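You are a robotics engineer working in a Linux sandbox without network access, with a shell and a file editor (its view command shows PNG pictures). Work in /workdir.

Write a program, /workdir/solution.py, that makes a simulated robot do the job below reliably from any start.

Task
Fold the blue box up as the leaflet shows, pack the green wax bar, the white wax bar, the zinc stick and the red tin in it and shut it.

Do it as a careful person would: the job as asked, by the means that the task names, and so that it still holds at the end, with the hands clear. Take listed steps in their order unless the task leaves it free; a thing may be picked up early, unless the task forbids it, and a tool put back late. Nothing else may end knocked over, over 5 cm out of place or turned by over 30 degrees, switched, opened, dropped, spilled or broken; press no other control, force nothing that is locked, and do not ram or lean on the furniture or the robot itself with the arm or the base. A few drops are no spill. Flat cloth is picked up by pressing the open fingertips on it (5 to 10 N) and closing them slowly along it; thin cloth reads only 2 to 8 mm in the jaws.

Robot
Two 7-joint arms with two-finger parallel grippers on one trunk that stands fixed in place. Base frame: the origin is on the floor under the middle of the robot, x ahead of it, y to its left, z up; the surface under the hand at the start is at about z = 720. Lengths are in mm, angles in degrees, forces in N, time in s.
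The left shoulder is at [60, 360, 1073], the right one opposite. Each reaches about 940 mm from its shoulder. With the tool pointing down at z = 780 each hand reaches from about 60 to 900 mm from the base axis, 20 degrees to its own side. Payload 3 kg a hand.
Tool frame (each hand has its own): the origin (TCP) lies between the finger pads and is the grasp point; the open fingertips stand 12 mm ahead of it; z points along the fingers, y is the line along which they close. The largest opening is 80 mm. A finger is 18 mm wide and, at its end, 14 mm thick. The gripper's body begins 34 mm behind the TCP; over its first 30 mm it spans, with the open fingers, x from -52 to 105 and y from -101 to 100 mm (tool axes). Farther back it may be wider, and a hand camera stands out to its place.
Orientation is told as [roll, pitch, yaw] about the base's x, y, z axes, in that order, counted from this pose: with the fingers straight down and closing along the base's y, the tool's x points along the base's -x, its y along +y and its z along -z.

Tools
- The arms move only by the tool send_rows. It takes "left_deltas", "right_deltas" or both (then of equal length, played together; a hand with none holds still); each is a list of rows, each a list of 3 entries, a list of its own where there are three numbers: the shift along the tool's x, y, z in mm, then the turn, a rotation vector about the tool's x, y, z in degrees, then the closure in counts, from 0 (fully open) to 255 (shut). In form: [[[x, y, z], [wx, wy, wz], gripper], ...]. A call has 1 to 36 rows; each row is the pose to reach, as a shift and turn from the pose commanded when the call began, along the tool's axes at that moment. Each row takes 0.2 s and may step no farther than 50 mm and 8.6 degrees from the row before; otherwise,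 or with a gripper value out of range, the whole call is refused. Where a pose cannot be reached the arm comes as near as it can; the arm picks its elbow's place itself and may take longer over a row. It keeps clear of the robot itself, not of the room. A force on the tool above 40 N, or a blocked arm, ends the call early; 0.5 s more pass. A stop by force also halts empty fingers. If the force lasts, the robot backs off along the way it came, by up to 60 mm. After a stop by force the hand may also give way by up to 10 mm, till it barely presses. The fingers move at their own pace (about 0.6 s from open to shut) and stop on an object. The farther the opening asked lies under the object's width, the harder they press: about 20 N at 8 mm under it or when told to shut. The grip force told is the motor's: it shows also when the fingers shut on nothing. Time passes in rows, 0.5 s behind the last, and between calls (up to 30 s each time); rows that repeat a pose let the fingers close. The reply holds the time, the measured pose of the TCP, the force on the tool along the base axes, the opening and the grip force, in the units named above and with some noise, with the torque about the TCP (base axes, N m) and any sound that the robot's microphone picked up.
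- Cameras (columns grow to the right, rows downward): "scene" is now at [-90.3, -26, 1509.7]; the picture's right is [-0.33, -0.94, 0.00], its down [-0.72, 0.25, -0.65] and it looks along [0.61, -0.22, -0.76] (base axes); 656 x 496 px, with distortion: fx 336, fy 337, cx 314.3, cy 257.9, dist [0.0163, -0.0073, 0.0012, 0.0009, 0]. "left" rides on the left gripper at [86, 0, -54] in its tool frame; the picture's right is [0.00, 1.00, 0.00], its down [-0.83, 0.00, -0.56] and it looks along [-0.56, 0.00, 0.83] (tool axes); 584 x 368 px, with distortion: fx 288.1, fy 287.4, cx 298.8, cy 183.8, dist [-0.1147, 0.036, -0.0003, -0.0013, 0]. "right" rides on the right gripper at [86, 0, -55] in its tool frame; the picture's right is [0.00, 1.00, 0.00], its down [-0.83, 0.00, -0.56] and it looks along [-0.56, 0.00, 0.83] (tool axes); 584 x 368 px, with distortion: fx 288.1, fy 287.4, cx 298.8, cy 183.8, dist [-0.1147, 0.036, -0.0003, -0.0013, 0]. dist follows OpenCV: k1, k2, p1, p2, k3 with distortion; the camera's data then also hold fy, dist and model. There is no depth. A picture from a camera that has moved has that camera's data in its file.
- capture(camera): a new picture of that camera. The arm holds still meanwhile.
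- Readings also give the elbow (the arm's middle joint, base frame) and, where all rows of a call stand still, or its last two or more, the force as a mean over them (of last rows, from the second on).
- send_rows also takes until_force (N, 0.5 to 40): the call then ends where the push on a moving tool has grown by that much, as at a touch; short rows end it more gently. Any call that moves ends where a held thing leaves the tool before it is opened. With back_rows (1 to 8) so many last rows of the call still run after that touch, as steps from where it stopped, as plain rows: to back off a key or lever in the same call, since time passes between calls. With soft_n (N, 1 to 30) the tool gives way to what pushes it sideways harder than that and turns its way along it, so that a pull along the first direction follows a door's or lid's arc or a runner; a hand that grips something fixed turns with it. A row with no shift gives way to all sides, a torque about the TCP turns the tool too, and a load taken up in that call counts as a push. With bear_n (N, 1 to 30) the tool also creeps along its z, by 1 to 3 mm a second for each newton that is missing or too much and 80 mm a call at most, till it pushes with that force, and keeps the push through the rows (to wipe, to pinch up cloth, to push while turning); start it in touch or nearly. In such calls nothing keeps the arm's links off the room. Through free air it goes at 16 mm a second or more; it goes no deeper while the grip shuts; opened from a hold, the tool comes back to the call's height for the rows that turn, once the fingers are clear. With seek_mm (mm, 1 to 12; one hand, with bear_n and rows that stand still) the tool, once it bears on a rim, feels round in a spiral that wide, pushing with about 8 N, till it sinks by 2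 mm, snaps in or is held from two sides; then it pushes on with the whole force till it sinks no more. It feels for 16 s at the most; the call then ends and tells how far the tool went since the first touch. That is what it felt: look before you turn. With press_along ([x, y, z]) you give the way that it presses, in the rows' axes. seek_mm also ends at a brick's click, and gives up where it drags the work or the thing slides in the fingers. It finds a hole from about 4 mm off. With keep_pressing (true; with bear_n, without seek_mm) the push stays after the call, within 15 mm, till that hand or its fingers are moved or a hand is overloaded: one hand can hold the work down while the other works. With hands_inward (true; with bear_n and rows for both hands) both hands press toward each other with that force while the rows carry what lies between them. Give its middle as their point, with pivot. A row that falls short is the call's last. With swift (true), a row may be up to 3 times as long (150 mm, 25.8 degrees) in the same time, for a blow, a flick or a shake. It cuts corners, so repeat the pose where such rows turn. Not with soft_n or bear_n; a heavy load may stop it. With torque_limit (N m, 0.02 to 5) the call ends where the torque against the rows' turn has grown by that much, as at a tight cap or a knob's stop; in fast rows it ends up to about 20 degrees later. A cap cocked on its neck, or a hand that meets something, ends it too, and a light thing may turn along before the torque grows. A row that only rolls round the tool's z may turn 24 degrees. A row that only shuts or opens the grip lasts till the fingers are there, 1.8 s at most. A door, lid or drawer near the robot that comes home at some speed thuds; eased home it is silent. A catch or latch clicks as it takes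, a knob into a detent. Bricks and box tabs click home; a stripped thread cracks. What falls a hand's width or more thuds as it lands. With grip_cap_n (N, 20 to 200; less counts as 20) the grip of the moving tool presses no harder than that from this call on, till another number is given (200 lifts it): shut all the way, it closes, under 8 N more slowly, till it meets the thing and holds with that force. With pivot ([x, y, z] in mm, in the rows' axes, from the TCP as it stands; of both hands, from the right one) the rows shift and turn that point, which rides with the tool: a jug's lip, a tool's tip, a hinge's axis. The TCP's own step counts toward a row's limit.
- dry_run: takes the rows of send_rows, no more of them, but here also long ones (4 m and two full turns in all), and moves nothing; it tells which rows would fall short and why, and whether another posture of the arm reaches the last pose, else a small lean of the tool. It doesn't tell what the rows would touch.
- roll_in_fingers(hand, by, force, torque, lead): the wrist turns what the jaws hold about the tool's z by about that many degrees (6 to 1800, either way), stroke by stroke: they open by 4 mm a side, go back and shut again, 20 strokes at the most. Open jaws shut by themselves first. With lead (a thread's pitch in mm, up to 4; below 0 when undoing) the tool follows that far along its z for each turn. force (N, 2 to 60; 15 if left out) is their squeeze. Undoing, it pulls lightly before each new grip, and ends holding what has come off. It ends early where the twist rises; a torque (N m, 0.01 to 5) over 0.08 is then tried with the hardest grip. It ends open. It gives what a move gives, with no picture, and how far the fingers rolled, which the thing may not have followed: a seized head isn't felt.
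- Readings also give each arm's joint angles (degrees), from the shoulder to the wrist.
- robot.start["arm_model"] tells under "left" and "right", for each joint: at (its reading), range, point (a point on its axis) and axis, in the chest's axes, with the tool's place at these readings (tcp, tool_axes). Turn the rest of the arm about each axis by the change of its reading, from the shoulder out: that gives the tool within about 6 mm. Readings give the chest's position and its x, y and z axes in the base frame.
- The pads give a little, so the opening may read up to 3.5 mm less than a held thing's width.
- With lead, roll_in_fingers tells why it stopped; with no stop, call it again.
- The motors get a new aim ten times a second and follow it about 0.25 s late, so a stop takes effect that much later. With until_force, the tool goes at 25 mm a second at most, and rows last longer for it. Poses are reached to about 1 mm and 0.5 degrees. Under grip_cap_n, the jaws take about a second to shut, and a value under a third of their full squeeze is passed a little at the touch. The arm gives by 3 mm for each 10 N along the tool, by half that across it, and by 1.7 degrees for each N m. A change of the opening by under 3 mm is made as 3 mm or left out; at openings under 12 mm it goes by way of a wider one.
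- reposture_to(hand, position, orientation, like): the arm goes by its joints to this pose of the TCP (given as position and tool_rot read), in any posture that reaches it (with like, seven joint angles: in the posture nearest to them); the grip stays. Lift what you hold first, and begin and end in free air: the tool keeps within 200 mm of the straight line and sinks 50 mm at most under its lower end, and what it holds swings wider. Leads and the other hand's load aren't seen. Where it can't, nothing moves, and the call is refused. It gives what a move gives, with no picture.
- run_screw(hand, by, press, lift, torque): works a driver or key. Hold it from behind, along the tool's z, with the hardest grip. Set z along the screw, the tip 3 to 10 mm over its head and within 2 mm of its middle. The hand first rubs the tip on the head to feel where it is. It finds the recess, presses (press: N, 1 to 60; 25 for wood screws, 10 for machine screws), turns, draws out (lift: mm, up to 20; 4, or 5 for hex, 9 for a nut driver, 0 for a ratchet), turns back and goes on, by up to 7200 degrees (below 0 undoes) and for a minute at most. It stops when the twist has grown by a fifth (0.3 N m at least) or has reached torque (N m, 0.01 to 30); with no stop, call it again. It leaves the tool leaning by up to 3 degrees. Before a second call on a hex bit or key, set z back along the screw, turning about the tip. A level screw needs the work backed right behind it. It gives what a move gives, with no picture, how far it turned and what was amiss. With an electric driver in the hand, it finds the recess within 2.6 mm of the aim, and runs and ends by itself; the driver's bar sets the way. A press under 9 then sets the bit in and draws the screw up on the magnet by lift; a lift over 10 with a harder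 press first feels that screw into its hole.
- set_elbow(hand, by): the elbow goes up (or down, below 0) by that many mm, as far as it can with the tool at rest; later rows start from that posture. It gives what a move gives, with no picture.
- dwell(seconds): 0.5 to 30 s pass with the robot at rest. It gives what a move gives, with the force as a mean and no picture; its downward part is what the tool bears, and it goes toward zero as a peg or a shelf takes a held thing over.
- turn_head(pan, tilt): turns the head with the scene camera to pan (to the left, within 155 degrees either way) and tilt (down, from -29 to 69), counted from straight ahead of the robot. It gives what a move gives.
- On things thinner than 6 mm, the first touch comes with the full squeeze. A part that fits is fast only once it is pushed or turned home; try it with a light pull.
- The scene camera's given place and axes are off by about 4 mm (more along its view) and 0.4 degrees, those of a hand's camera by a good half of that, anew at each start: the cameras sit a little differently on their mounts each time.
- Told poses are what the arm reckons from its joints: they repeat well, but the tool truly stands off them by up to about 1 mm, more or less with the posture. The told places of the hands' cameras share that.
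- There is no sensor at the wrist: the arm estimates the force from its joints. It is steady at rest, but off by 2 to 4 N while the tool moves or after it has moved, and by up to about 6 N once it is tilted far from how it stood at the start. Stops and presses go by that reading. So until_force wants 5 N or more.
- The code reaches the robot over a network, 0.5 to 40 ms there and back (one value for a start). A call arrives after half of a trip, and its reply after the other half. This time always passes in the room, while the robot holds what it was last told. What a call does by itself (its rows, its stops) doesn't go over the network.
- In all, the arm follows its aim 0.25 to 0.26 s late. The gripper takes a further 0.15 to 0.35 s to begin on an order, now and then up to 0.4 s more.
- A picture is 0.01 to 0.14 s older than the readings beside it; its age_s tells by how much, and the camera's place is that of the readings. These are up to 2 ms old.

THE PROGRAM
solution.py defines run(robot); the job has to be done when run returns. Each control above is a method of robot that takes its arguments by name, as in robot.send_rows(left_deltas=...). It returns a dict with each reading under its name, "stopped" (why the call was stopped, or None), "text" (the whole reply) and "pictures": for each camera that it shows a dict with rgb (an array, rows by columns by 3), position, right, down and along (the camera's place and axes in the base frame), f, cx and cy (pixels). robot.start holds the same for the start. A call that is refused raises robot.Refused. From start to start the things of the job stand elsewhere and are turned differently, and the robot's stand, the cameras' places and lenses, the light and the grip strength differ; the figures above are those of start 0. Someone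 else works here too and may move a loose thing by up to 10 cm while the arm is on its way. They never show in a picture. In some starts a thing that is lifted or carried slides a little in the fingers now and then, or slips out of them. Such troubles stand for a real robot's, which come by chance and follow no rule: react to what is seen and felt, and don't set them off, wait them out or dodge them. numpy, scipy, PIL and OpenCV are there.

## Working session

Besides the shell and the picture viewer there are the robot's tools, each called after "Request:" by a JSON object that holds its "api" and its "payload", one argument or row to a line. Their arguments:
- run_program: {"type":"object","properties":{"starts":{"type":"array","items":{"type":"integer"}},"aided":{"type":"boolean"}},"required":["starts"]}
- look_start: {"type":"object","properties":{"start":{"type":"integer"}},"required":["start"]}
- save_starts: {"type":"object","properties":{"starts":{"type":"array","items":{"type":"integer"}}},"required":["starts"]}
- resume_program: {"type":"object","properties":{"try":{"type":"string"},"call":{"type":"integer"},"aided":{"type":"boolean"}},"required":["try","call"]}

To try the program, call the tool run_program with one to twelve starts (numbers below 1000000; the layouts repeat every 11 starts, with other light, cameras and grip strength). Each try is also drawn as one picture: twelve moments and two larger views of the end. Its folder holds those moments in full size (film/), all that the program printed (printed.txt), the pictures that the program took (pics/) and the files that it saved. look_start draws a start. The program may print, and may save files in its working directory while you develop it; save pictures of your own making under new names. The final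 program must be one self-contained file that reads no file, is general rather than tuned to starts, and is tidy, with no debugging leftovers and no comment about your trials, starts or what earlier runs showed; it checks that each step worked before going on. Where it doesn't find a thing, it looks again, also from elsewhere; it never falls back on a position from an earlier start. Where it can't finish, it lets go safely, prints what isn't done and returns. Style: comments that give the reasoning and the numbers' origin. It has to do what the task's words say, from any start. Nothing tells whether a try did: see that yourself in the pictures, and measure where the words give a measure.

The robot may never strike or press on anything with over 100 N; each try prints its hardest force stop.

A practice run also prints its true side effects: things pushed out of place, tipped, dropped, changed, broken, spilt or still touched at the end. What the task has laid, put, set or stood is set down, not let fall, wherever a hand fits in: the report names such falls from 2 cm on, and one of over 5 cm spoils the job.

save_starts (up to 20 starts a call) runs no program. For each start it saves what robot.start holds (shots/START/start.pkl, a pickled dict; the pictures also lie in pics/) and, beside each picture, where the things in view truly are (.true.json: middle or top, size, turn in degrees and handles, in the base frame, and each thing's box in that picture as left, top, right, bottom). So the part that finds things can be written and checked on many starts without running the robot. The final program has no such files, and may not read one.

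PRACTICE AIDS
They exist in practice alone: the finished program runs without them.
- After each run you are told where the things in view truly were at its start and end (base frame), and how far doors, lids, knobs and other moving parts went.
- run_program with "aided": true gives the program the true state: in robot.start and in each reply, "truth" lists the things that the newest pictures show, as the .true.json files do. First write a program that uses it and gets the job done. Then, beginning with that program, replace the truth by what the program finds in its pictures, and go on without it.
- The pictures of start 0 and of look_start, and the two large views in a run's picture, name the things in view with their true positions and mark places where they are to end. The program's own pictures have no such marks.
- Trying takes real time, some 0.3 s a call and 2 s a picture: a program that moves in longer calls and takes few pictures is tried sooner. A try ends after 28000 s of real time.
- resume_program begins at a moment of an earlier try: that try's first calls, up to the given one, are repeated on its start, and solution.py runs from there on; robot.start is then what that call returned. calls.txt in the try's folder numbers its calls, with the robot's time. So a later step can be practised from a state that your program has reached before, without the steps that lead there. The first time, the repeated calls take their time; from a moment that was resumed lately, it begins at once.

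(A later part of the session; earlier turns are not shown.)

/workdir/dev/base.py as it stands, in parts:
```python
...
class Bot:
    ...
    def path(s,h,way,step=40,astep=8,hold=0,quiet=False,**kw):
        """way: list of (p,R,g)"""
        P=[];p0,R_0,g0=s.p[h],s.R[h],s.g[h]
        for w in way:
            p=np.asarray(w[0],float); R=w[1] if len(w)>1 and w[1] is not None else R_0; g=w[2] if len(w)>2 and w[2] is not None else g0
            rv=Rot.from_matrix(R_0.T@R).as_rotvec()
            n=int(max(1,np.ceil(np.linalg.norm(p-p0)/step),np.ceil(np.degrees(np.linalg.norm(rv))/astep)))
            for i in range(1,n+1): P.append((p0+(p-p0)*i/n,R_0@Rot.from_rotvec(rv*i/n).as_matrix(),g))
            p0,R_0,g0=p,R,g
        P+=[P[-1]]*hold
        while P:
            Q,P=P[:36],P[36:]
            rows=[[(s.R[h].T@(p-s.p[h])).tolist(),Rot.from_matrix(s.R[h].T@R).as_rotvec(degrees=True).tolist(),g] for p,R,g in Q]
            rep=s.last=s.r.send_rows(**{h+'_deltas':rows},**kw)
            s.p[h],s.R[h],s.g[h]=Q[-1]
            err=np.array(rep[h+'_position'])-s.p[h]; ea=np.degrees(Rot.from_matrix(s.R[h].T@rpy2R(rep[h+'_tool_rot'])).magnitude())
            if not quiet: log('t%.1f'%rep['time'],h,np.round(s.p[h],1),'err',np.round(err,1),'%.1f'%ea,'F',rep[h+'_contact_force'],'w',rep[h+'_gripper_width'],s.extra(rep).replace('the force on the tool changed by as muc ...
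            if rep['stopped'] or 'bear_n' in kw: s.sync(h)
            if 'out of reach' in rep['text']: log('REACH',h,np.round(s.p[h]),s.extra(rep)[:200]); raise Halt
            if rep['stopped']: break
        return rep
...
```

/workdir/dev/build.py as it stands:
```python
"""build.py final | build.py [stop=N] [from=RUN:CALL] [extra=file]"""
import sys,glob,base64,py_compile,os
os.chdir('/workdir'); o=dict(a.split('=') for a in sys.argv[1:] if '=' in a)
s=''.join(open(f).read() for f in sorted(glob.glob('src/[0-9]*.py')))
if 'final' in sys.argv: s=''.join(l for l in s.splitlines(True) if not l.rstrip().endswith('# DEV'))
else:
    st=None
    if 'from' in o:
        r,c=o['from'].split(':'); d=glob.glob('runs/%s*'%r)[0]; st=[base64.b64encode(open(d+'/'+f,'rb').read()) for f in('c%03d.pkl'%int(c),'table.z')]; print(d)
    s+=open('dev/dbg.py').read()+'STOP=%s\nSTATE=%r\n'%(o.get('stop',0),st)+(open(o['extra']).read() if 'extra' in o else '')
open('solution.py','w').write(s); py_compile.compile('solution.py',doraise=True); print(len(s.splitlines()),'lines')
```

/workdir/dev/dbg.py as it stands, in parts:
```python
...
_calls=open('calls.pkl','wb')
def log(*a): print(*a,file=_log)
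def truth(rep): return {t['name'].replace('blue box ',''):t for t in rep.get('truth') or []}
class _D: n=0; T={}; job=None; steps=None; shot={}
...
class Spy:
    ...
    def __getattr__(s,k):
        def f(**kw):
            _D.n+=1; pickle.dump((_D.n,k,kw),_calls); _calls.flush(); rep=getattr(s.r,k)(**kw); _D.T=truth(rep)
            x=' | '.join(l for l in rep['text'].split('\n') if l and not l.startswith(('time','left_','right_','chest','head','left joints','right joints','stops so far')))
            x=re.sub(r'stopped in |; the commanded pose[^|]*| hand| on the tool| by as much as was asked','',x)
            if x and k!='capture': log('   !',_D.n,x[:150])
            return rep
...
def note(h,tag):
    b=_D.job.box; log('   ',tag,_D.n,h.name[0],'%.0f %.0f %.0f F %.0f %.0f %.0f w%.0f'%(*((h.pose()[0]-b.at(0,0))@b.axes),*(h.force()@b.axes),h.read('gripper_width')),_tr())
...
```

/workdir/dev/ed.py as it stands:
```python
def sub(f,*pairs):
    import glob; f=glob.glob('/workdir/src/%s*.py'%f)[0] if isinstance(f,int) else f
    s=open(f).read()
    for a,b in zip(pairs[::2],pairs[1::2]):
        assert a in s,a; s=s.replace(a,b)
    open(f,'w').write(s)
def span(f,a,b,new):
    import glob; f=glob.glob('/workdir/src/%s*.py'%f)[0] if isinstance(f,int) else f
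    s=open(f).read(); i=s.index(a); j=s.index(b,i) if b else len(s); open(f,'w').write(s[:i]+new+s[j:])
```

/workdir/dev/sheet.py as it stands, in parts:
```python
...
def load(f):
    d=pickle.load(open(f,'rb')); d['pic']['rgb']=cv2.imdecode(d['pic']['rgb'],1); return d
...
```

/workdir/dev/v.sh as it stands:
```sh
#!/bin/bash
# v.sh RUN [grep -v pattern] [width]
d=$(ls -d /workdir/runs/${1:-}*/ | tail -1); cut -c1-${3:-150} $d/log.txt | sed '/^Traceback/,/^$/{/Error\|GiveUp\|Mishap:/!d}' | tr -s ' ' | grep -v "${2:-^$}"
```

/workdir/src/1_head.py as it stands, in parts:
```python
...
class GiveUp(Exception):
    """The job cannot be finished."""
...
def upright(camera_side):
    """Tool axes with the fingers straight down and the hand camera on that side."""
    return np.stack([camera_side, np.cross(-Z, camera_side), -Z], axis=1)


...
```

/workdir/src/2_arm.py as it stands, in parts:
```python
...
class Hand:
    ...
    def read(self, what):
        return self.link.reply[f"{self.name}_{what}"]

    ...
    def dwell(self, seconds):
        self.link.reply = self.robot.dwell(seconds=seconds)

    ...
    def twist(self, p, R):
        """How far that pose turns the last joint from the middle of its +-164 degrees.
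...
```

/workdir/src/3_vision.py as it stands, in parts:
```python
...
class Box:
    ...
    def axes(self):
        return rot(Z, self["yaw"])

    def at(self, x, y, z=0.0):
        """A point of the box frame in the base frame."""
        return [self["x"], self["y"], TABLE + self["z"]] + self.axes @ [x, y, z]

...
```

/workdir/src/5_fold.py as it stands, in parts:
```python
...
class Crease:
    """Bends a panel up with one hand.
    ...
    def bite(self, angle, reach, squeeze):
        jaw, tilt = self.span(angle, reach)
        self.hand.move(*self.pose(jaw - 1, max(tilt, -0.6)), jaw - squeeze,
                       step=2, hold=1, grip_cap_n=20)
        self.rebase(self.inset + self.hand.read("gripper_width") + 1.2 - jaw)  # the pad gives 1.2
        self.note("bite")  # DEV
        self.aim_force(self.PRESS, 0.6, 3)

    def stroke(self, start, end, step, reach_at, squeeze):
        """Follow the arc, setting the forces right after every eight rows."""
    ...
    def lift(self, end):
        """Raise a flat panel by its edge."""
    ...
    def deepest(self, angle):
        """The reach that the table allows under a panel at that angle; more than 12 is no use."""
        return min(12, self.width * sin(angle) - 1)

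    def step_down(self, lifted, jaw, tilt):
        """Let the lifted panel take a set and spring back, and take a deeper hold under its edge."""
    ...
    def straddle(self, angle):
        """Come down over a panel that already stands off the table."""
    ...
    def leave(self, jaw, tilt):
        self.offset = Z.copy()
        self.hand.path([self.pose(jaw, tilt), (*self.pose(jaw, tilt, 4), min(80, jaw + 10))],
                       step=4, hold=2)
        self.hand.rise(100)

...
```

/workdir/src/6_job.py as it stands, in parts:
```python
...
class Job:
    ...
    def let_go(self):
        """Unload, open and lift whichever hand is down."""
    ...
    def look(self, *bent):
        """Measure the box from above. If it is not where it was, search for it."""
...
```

```bash
cd /workdir; dev/v.sh 074_start7 '^ bear\|^ bite\|^ s[0-9]\|^grip' | sed -n '/# roll the front/,$p' | sed 's/ (the readings are from after the stop)//; s/^MISHAP stopped.*|/MISHAP/; /held thing/d'
```

```text
##### roll the front wall over call 395 t769
look 397 a0.99 ERR[-0.8 -2. -0.4] | 
== the front wall rolled over and locked t771
look 417 a0.98 I19 | [553 -203 -165]
== the front wall rolled over and locked t818
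 roll 427 l -0 -165 15 F -3 -2 0 w0 T5 I10
 roll 428 l -0 -165 15 F -1 -5 1 w0 
 roll 429 l -0 -156 34 F -1 -5 1 w0 F9 T14 I20
 roll 430 l 0 -134 57 F -0 -5 2 w0 F31 T20 I25
 roll 431 l 0 -85 72 F -3 0 6 w0 F69 T27 I29
 roll 432 l 0 -98 60 F -3 -1 3 w36 F78 T19 I21
 roll 433 l 0 -80 55 F -1 -3 2 w35 F91 T25 I24
 roll 434 l 0 -71 54 F -1 -6 5 w35 FEl109 FEr109 T39
 roll 435 l 0 -65 52 F 0 -3 7 w36 T55
 roll 439 l -0 -59 48 F -2 -0 5 w36 [555 -208 -165] FEl90 FEr91 T74
 roll 440 l 0 -57 44 F -1 1 5 w32 [555 -206 -165] T90
 roll 441 l 0 -53 37 F -2 0 5 w32 T97 I28
 roll 442 l 1 -52 32 F -0 2 5 w32 I34
 roll 443 l 0 -53 24 F -1 -1 6 w32 I42
 roll 444 l 0 -56 23 F 1 2 3 w24 I56
 roll 446 l -0 -60 22 F -1 2 1 w18 F88 T78 I88
 roll 447 l 0 -64 22 F -1 -1 -0 w12 T71 I105
 roll 448 l -0 -65 22 F 0 -0 -1 w9 I108
 roll 449 l -0 -65 22 F 0 -0 -1 w60 
look 455 a1.00 F88 T85 I96 | 
##### fold the back ears in call 455 t881
look 457 a1.00 | 
== the back ears folded in t883
MISHAP the left hand found no hold on the box | hold_down < hold_front_wall
look 472 a0.84 | [547 -172 -165] FEl88 T56 I61
look 474 a0.84 F85 | F52
== the back ears folded in t912
== the box to where both arms reach it t912
look 486 a0.84 ERR[-0.1 -2. 0.2] | [550 -197 -166]
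 wall top 492 l -0 -65 56 F 1 0 23 w80 T60 I65
 ear 499 r -69 51 38 F 2 1 -2 w0 Sl91 BEl158
 ear 509 r 70 51 38 F 1 1 0 w0 Sr92 BEr159
look 519 a0.80 F80 BEl96 BEr96 | Sr90 FEr88 T56 I61 BEl93 BEr94
##### fold the wings, the flap and the back wall call 519 t1005
look 521 a0.80 F77 Wl-4 | 
== the left lid wing folded t1007
 flat 553 (-61.1 0.9) (-16.8 10.0) w31.2/33 g0 F 4 -1 18 
look 561 a0.81 F73 Wl32 | 
look 563 a0.86 | 
== the left lid wing folded t1103
 flat 578 (-56.5 0.5) (-17.0 10.2) w26.6/27 g0 F 5 0 20 
look 586 a0.80 F68 | 
look 588 a0.88 | 
== the left lid wing folded t1151
 flat 602 (-57.2 1.1) (-18.7 11.0) w25.8/27 g0 F 4 -1 20 Wl156
look 610 a0.80 F62 Wl96 | Wl93
look 612 a0.93 F48 Wr27 | 
== the right lid wing folded t1197
 ! 618 row 3 (right): the force passed its limit at 40 N
MISHAP bite < bend
look 623 a0.95 F43 Wr-6 | 
look 625 a0.96 | 
== the right lid wing folded t1218
 ! 642 row 2 (right): the force passed its limit at 40 N
MISHAP bite < bend
look 647 a0.96 ERR[-0.5 -2.3 0.6] Wr3 | [542 -194 -166]
look 649 a0.96 ERR[-0.5 -2.3 0.6] | 
== the right lid wing folded t1269
 ! 664 row 2 (right): the force passed its limit at 52 N
MISHAP bite < bend
look 669 a0.96 ERR[-0.2 -2.1 0.1] Wr13 | 
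look 671 a0.96 ERR[-0.2 -2.1 0.1] | 
== the right lid wing folded t1317
 ! 678 row 2 (right): the force passed its limit at 43 N
MISHAP bite < bend
look 683 a0.95 ERR[-0.3 -2.2 0.1] | [545 -193 -165]
look 685 a0.96 ERR[-0.3 -2.2 0.1] | 
== the right lid wing folded t1340
 flat 708 (-58.3 1.3) (-15.3 9.5) w29.8/30 g0 F 2 -2 17 Wr161
look 716 a0.96 ERR[-0.3 -2.1 -0.1] Wr99 | 
look 718 a0.95 fl4 | 
== the lid flap folded t1409
look 752 a0.95 ERR[-0.6 -2.1 0.4] F38 fl26 | [539 -181 -166]
look 754 a0.63 ERR[-0.6 -2.1 0.4] | 
== the lid flap folded t1492
== the box to where both arms reach it t1492
look 766 a0.96 ERR[-0.3 -2.6 0.1] F42 | [551 -197 -166]
look 784 a0.95 ERR[-0.4 -2.2 -0.1] fl29 | 
look 786 a0.63 ERR[-0.4 -2.2 -0.1] | 
== the lid flap folded t1552
look 804 a0.95 fl59 | [550 -195 -166]
look 806 a0.95 | 
== the back wall raised t1591
 wall top 812 l 0 -66 56 F 1 -0 22 w80 FEl92 FEr91 T60 I65
 raised 819 r 87 68 142 F 0 2 3 w3 Sl92 L3 Wr90 fl61
look 828 a0.93 F47 B36 Wr91 | Sl89 FEl88 I61 B37 L-1
##### pack the four things call 828 t1640
look 831 a0.93 | 
green 833 0.67 (-80 -294)
== the green wax bar packed t1647
set green wax bar short 0.1 46.8
look 847 a0.94 | 
green 849 0.65 (-42 -11)
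look 851 a0.93 | 
white 853 0.59 (-20 -393)
== the white wax bar packed t1680
 ! 861 row 11 (right): the force changed
set white wax bar short -0.1 46.8
look 867 a0.93 | 
white 869 0.62 (41 -12)
look 871 a0.93 | 
green 873 0.66 (-43 -11)
white 875 0.62 (41 -11)
== the wax bars pushed apart t1718
look 885 a0.94 | 
green 887 0.64 (-59 -11)
white 889 0.63 (54 -11)
look 891 a0.93 | 
zinc 893 0.65 (54 -317)
== the zinc stick packed t1744
set zinc stick short 0.1 68.4
look 906 a0.92 | 
zinc 908 0.64 (0 46)
look 910 a0.94 | 
red t 912 0.33 (-164 -227)
== the red tin packed t1777
set red tin short 0.2 46.2
look 926 a0.93 F32 | 
red t 928 0.39 (-2 -11)
##### shut the lid call 928 t1804
look 931 a0.94 F25 | 
== the lid shut t1809
 shut64 937 r -22 192 120 F -1 0 3 w80 [559 -223 -167] F41 T56 B40
 shut100 938 r -23 112 141 F 0 11 22 w80 [557 -215 -166] T60 B70 L-6 fl88
 ! 939 row 2 (right): the force passed its limit at 68 N
MISHAP shut_lid
look 948 a0.96 F34 B28 Wl92 fl56 | [558 -212 -165] B35 L-8 fl61
== the lid shut t1837
 ! 953 row 2 (right): the force passed its limit at 40 N
MISHAP shut_lid
look 962 a0.93 B18 fl50 | [567 -242 -165] T55 B26 L-11
look 964 a0.93 F28 | fl56
== the lid shut t1860
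== the box to where both arms reach it t1860
look 976 a0.92 F25 | [551 -199 -166]
 ! 981 row 2 (right): the force passed its limit at 45 N
MISHAP shut_lid
look 990 a0.16 ERR[-15.6 44.3 1.1] Sl94 B23 Wl103 fl54 | [574 -269 -169] B19
look 992 a0.27 ERR[ 4.6 -60.9 -2. ] Sl88 Sr98 B-3 Wl76 Wr102 fl50 | fl22
look 994 a0.47 ERR[ 5.1 -28.5 2.3] Sr92 Wl86 Wr85 | 
look 999 a0.26 ERR[ 9.2 -23.8 6. ] Sl92 Wl92 Wr90 | 
 raise GiveUp("the box does not look as it should")
<run_path>.GiveUp: the box does not look as it should
```

```bash
cd /workdir && dev/v.sh 074_start2 '^green\|^white\|^zinc\|^red\|^grip\|^set\|out of the way\|held thing' | sed 's/ (the readings are from after the stop)//; s/^MISHAP stopped.*|/MISHAP/' > /tmp/l; sed -n '/left side folded/,/MISHAP/p' /tmp/l | head -36; grep -B2 -m1 "left side folded" /tmp/l; sed -n '/# roll the front/,$p' /tmp/l | sed -n '14,44p'
```

```text
== the left side folded t257
 bear 134 (-50.0 2.8) (39.4 0.4) w75.4/75 g2 F -2 -0 26 
 bite 135 (-50.5 2.8) (37.8 0.4) w74.4/63 g20 F 1 1 26 
 s15 136 (-50.6 1.6) (36.7 10.0) w73.7/63 g20 F 1 -0 26 Sl14
 s27 137 (-50.1 0.7) (33.9 18.1) w71.8/63 g19 F -1 1 27 Sl27
 bear 143 (-53.2 2.7) (40.0 0.3) w79.2/80 g0 F -2 1 28 [530 -210 -168] Sl11
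 bite 144 (-47.2 2.9) (37.1 0.4) w70.3/66 g20 F -5 1 31 
 s33 145 (-47.2 1.0) (32.5 15.8) w67.0/62 g17 F 8 2 25 Sl35
 s54 146 (-46.7 0.7) (24.2 25.8) w61.2/59 g6 F 4 -1 24 Sl56
 bear 152 (-55.6 2.0) (37.7 5.6) w79.4/80 g0 F -1 1 28 [525 -212 -168] Sl30
 ! 153 row 2 (right): the force passed its limit at 47 N
MISHAP bite < bend
== the left side folded t326
 bear 165 (-50.0 2.1) (43.8 6.8) w79.9/79 g0 F -2 0 24 
 ! 166 row 3 (right): the force passed its limit at 41 N
MISHAP bite < bend
== the left side folded t346
 bear 179 (-50.0 1.9) (43.6 6.8) w79.7/79 g0 F 1 0 26 
 bite 180 (-48.7 2.0) (34.3 6.6) w69.1/65 g15 F -1 -3 26 
 s50 181 (-48.3 0.6) (26.9 19.1) w63.4/62 g3 F 1 3 24 Sl54
 s67 182 (-48.2 0.2) (18.4 26.5) w57.6/58 g0 F 5 0 22 Sl71
 s84 183 (-48.3 0.1) (8.9 29.7) w50.4/51 g0 F 5 1 24 Sl87
 ! 184 row 2 (right): the force passed its limit at 40 N
MISHAP stroke < bend
== the left side folded t375
 bear 198 (-50.0 0.9) (37.6 14.0) w74.6/75 g0 F 0 1 26 
 bite 199 (-48.8 1.0) (30.2 13.3) w66.0/65 g3 F 1 -0 26 
 s64 200 (-48.6 0.7) (18.1 25.3) w57.1/57 g2 F -1 1 23 Sl71
 s84 201 (-48.3 0.1) (8.2 29.6) w49.7/50 g0 F 5 0 23 Sl88
 s103 202 (-45.8 1.4) (-5.5 21.5) w31.0/32 g0 F 2 -1 20 [503 -221 -166] Sl115
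 s122 203 (-45.9 1.4) (-7.6 17.5) w27.6/28 g0 F 10 0 20 Sl123
look 211 a1.00 Sl74 | [499 -222 -166] Sl72
== the box to where both arms reach it t412
look 223 a1.00 | [540 -209 -169]
look 226 a1.00 | 
== the sides upright t440
look 126 a0.96 | [540 -207 -169]
look 128 a0.95 | 
== the left side folded t257
 roll 338 l 0 -134 57 F 0 -6 0 w0 F31 T12 I33
 roll 339 l 0 -85 72 F -0 -4 4 w0 F70 I41
 roll 340 l -0 -100 60 F -2 -0 4 w35 F79 T8 I30
 roll 341 l -0 -81 55 F -1 -7 1 w35 FEl94 FEr94 F91 T13 I36
 roll 342 l -1 -72 54 F -0 -8 3 w35 FEl111 FEr112 T30
 roll 343 l -1 -65 53 F -1 -4 4 w35 FEl109 FEr109 T46
 roll 347 l -1 -59 50 F -1 -1 5 w35 [544 -220 -169] FEl90 FEr90 T60
 roll 348 l -1 -57 44 F -1 -2 6 w32 T80
 roll 349 l -0 -53 38 F -1 -0 4 w32 T91
 roll 350 l 0 -52 31 F -1 1 6 w32 T96
 roll 351 l 0 -52 24 F -1 2 5 w32 I43
 roll 352 l 0 -57 23 F -0 3 4 w24 [544 -218 -169] I55
 roll 354 l 0 -61 22 F 1 -0 2 w17 F88 T78 I89
 roll 355 l -0 -64 22 F -1 0 1 w12 T71 I105
 roll 356 l -1 -64 22 F 0 1 -0 w9 I110
 roll 357 l -1 -64 22 F -0 0 -1 w60 [545 -216 -169] F52 T54 I61
look 363 a0.99 F54 T52 I55 | FEl88
== the front wall rolled over and locked t704
 roll 373 l 0 -70 59 F 3 -6 13 w35 F78
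 roll 374 l 0 -64 58 F 3 -6 15 w35 F82
 roll 378 l -0 -59 49 F -0 1 4 w36 [550 -238 -169] F52 T59 I66
 roll 379 l -0 -56 52 F 3 -3 19 w32 FEl92 FEr93 T54 I71
 roll 380 l -0 -52 52 F 5 -8 31 w32 Sl92 Sr92 FEl116 FEr116 F58 T52 I73
MISHAP the inner wall jams on its way down | roll_front_wall
look 390 a1.00 | Sl89 Sr90 FEl88 FEr90 F52 I61
== the front wall rolled over and locked t746
== the box to where both arms reach it t746
look 402 a1.00 | [540 -208 -169]
 roll 411 l 0 -71 59 F 0 -8 13 w35 F76
 roll 412 l -0 -64 58 F 3 -7 17 w35 F82
 ! 414 row 2 (left): the force passed its limit at 40 N
```

```bash
cd /workdir && cat > /tmp/e.py <<'E'
exec(open('dev/ed.py').read())
sub('dev/dbg.py',"_D.n+=1; pickle.dump((_D.n,k,kw),_calls); _calls.flush(); rep=getattr(s.r,k)(**kw); _D.T=truth(rep)",
"_D.n+=1; rep=getattr(s.r,k)(**kw); _D.T=truth(rep); pickle.dump((_D.n,k,kw,{a:b for a,b in rep.items() if a!='pictures'}),_calls); _calls.flush()",
"| by as much as was asked'","| by as much as was asked| .the readings are from after the stop.'")
E
python3 /tmp/e.py; cat > dev/calls.py <<'E'
import pickle,glob,sys,numpy as np
def calls(run):
    f=open(glob.glob('/workdir/runs/%s*/calls.pkl'%run)[0],'rb'); o={}
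    while 1:
        try: c=pickle.load(f); o[c[0]]=c[1:]
        except EOFError: return o
if __name__=='__main__':
    C=calls(sys.argv[1])
    for n in map(int,sys.argv[2:]):
        k,kw,*r=C[n]; h='left' if 'left_deltas' in kw else 'right'; print(n,k,{a:b for a,b in kw.items() if 'deltas' not in a},' '.join('(%.1f %.1f %.1f|%.1f|%.0f)'%(*a,b[0],80-g*80/255) for a,b,g in kw.get(h+'_deltas',[])))
        if r: r=r[0]; print('   t',r['time'],*(r[h+'_'+q] for q in('position','tool_rot','contact_force','gripper_width','gripper_force')),r['stopped'])
E
python3 dev/calls.py 074_start2 153 166 184; python3 dev/calls.py 074_start7 102 160 214
cat > /tmp/x.py <<'E'
def exp(self):
    box,h=self.box,self.right
    self.look("left side")
    side=box.axes[:,1]
    if abs(h.twist(box.at(-91,0),upright(side)))>135: side=-side
    try:
        c=Crease(h,box,"left side",0*Y,side); a=c.step_down(27,*c.lift(27)); c.bite(a,c.deepest(a),12); j,t=c.stroke(a,54,2.7,lambda _:c.deepest(a),7); h.dwell(5); c.leave(j,t)
    except Mishap as m: self.let_go()
    for i in range(5):
        self.look("left side"); c=Crease(h,box,"left side",0*Y,side)
        try:
            c.straddle(30); log('zero',h.zero,h.read('joint angles')); c.bite(30,12,7); c.leave(*c.span(30,12))
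        except Mishap as m:
            c.note('STOP'); log(h.read('contact_force'),h.link.reply['time']); self.let_go()
    raise GiveUp('x')
Job.raise_sides=exp
E
python3 dev/build.py from=074_start2:128 extra=/tmp/x.py
```

```text
153 send_rows {'grip_cap_n': 20} (0.0 1.7 0.3|-0.4|70) (0.0 1.7 0.3|-0.4|70)
166 send_rows {'grip_cap_n': 20} (0.0 2.0 0.0|0.0|65) (0.0 4.0 0.0|0.0|65) (0.0 4.0 0.0|0.0|65)
184 send_rows {'grip_cap_n': 20} (0.2 -0.2 -2.0|0.9|42) (0.2 1.0 -2.2|1.1|42) (0.2 2.1 -1.7|0.1|36) (0.2 3.2 -1.2|-0.9|36) (0.2 4.4 -0.7|-1.8|32) (0.2 4.4 -0.7|-1.8|32) (0.2 4.4 -0.7|-1.8|32)
102 send_rows {'grip_cap_n': 20} (0.4 0.8 -1.0|1.2|67) (0.4 1.5 -2.0|2.4|67) (0.4 2.3 -3.0|3.6|63) (0.4 3.1 -4.0|4.8|63) (0.4 4.0 -4.9|5.9|63) (0.4 4.9 -5.8|7.0|60) (0.4 4.9 -5.8|7.0|60) (0.4 4.9 -5.8|7.0|60)
160 send_rows {} (0.1 -0.7 -2.7|-0.7|63) (0.2 -1.4 -5.5|-1.5|63) (0.3 -2.1 -8.2|-2.2|63) (0.3 -2.1 -8.2|-2.2|63) (0.3 -4.7 -8.1|-2.2|77) (0.3 -4.7 -8.1|-2.2|77) (0.3 -5.0 -6.2|-4.6|77) (0.3 -5.3 -4.2|-7.0|77) (0.3 -5.6 -2.3|-9.4|77) (0.3 -5.9 -0.4|-11.8|77) (0.3 -5.9 -0.4|-11.8|77)
214 send_rows {'grip_cap_n': 20} (0.0 1.3 -1.3|3.5|60) (0.0 2.1 -2.3|4.7|60) (0.0 2.9 -3.3|6.0|60) (0.0 3.8 -4.2|7.2|60) (0.0 4.6 -5.1|8.3|60) (0.0 5.6 -5.9|9.5|56) (0.0 5.6 -5.9|9.5|56) (0.0 5.6 -5.9|9.5|56)
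runs/074_start2
1767 lines
```

Request:
{"api": "resume_program", "payload": {
  "try": "074_start2",
  "call": 128,
  "aided": true
}}

```text
start 2: the program ran to its end; ended at 394 s after 82 calls; force stops 0; side effects: none; picture: runs/075_start2/film.png
truly, at the start (base frame, mm): blue box middle [616.0, -222.0, 721.0], turned -62.0 degrees; green wax bar middle [422.0, -23.0, 732.0], turned 138.0 degrees; blue box inside top [617.0, -222.0, 723.0], turned -62.0 degrees; white wax bar middle [563.0, -27.0, 732.0], turned 36.0 degrees; zinc stick middle [600.0, -482.0, 733.0], turned -62.0 degrees; red tin middle [665.0, -444.0, 731.0], turned 94.0 degrees; blue box right front ear middle [588.0, -363.0, 721.0], turned to 0.0 degrees (shut 90.0, open 0.0); blue box inner wall middle [497.0, -285.0, 721.0], turned to 0.0 degrees (shut 90.0, open 0.0); blue box wall top middle [517.0, -275.0, 721.0], turned to -0.0 degrees (shut 90.0, open 0.0); blue box front wall middle [537.0, -264.0, 721.0], turned to -0.0 degrees (shut 90.0, open 0.0); blue box left side middle [564.0, -124.0, 721.0], turned to 0.0 degrees (shut 90.0, open 0.0); blue box right side middle [668.0, -321.0, 721.0], turned to 0.0 degrees (shut 90.0, open 0.0); blue box left back ear middle [641.0, -83.0, 721.0], turned to 0.0 degrees (shut 90.0, open 0.0); blue box left front ear middle [484.0, -167.0, 721.0], turned to 0.0 degrees (shut 90.0, open 0.0); blue box left lid wing middle [722.0, -51.0, 721.0], turned to 0.0 degrees (shut 90.0, open 0.0); blue box back wall middle [694.0, -181.0, 721.0], turned to -0.0 degrees (shut 90.0, open 0.0)
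truly, at the end (base frame, mm): blue box middle [511.0, -214.0, 722.0], turned -167.0 degrees; green wax bar middle [411.0, -7.0, 732.0], turned 170.0 degrees; blue box inside top [512.0, -216.0, 723.0], turned -167.0 degrees; white wax bar middle [582.0, 29.0, 732.0], turned 39.0 degrees; zinc stick middle [430.0, 101.0, 733.0], turned 2.0 degrees; red tin middle [692.0, 19.0, 731.0], turned 136.0 degrees; blue box left side middle [617.0, -190.0, 732.0], turned to 31.0 degrees (shut 90.0, open 0.0); blue box left back ear middle [636.0, -276.0, 731.0], turned to 0.1 degrees (shut 90.0, open 0.0); blue box left front ear middle [596.0, -102.0, 732.0], turned to 0.1 degrees (shut 90.0, open 0.0); blue box back wall middle [531.0, -301.0, 722.0], turned to 0.0 degrees (shut 90.0, open 0.0); blue box front wall middle [491.0, -128.0, 722.0], turned to 0.0 degrees (shut 90.0, open 0.0); blue box wall top middle [486.0, -106.0, 722.0], turned to -0.0 degrees (shut 90.0, open 0.0); blue box inner wall middle [481.0, -84.0, 722.0], turned to -0.0 degrees (shut 90.0, open 0.0); blue box left lid wing middle [649.0, -362.0, 722.0], turned to 0.0 degrees (shut 90.0, open 0.0); blue box right side middle [415.0, -236.0, 740.0], turned to 70.3 degrees (shut 90.0, open 0.0); blue box lid middle [550.0, -382.0, 722.0], turned to -0.0 degrees (shut 90.0, open 0.0)
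truly, parts that move: blue box right front ear turns from 90 (shut) to 0 (open) degrees: 0 at the start, 0 to 0 on the way, 0 at the end; blue box inner wall turns from 90 (shut) to 0 (open) degrees: 0 at the start, 0 to 0 on the way, -0 at the end; blue box wall top turns from 90 (shut) to 0 (open) degrees: -0 at the start, -0 to -0 on the way, -0 at the end; blue box front wall turns from 90 (shut) to 0 (open) degrees: -0 at the start, -0 to 0.1 on the way, 0 at the end; blue box left side turns from 90 (shut) to 0 (open) degrees: 0 at the start, 0 to 57.3 on the way, 31 at the end; blue box right side turns from 90 (shut) to 0 (open) degrees: 0 at the start, 0 to 120.4 on the way, 70.3 at the end; blue box left back ear turns from 90 (shut) to 0 (open) degrees: 0 at the start, 0 to 0.1 on the way, 0.1 at the end; blue box left front ear turns from 90 (shut) to 0 (open) degrees: 0 at the start, 0 to 0.1 on the way, 0.1 at the end
Stopped: x. Not done: raise the sides; fold the front ears in; roll the front wall over; fold the back ears in; fold the wings, the flap and the back wall; pack the four things; shut the lid.
```

```bash
cd /workdir && dev/v.sh 075
```

```text
##### raise the sides call 128 t257
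look 130 a0.96 Sr71 | [540 -207 -169] Sr71
 bear 136 (-50.0 2.7) (39.4 0.3) w75.4/75 g2 F -1 0 27 
 bite 137 (-50.3 2.7) (37.8 0.3) w74.2/63 g19 F -0 0 26 
 s15 138 (-50.3 1.3) (36.4 10.0) w73.2/63 g20 F 2 -1 25 Sl15
 s27 139 (-50.0 0.4) (33.6 18.4) w71.5/63 g19 F 1 0 26 Sl28
 bear 145 (-53.2 2.8) (39.0 0.2) w78.2/80 g0 F -2 1 28 [528 -211 -168] Sl11
 bite 146 (-44.3 2.7) (37.1 0.3) w67.4/66 g6 F -7 2 30 
 s33 147 (-44.2 1.2) (31.8 16.0) w63.4/57 g18 F 9 0 27 Sl36
 s54 148 (-43.1 1.0) (22.9 26.0) w56.6/54 g9 F 6 -1 26 Sl57
look 155 a0.91 Sl30 | [521 -212 -168] Sl31
 bear 160 (-50.0 2.2) (43.8 6.8) w79.9/79 g0 F -0 1 24 
zero [-1.7 0.2 -0.5] [-0.1, 40.6, 14.4, 118.5, -26.6, 21.0, -65.7]
 bite 161 (-47.3 2.8) (34.3 7.9) w67.7/65 g14 F 1 1 22 Sl34
look 166 a0.91 | [517 -213 -168] Sl31
 bear 171 (-50.0 2.1) (43.6 6.7) w79.7/79 g1 F -2 0 26 
zero [-1.3 -0.6 0.8] [-0.1, 40.3, 14.4, 119.2, -26.6, 20.7, -65.5]
 bite 172 (-48.0 2.1) (34.3 7.1) w68.4/65 g15 F 0 -0 24 [519 -213 -168]
look 177 a0.92 Sl36 | [516 -213 -167]
 bear 182 (-50.0 2.2) (43.3 6.8) w79.4/79 g1 F -2 0 25 
zero [-1. -0.2 -0.4] [-0.4, 40.3, 14.6, 119.3, -27.0, 20.6, -65.3]
 bite 183 (-47.5 2.4) (34.2 7.7) w67.9/65 g15 F 0 2 25 Sl33
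look 188 a0.91 | Sl31
 bear 193 (-50.0 2.0) (42.9 6.5) w79.0/79 g1 F -3 1 26 
zero [-1.2 0.8 0.4] [0.0, 40.2, 14.2, 119.4, -26.2, 20.5, -65.9]
 bite 194 (-47.8 1.9) (34.3 6.4) w68.2/65 g15 F -5 1 26 
look 199 a0.91 Sl30 | [514 -214 -167]
 bear 204 (-50.0 2.0) (43.6 6.0) w79.7/79 g1 F -1 1 25 
zero [-2.6 -1. 0. ] [-0.1, 40.1, 14.4, 119.6, -26.8, 20.8, -65.2]
 bite 205 (-47.8 2.1) (34.3 6.6) w68.2/65 g15 F -2 2 26 
 raise GiveUp('x')
<run_path>.GiveUp: x
```

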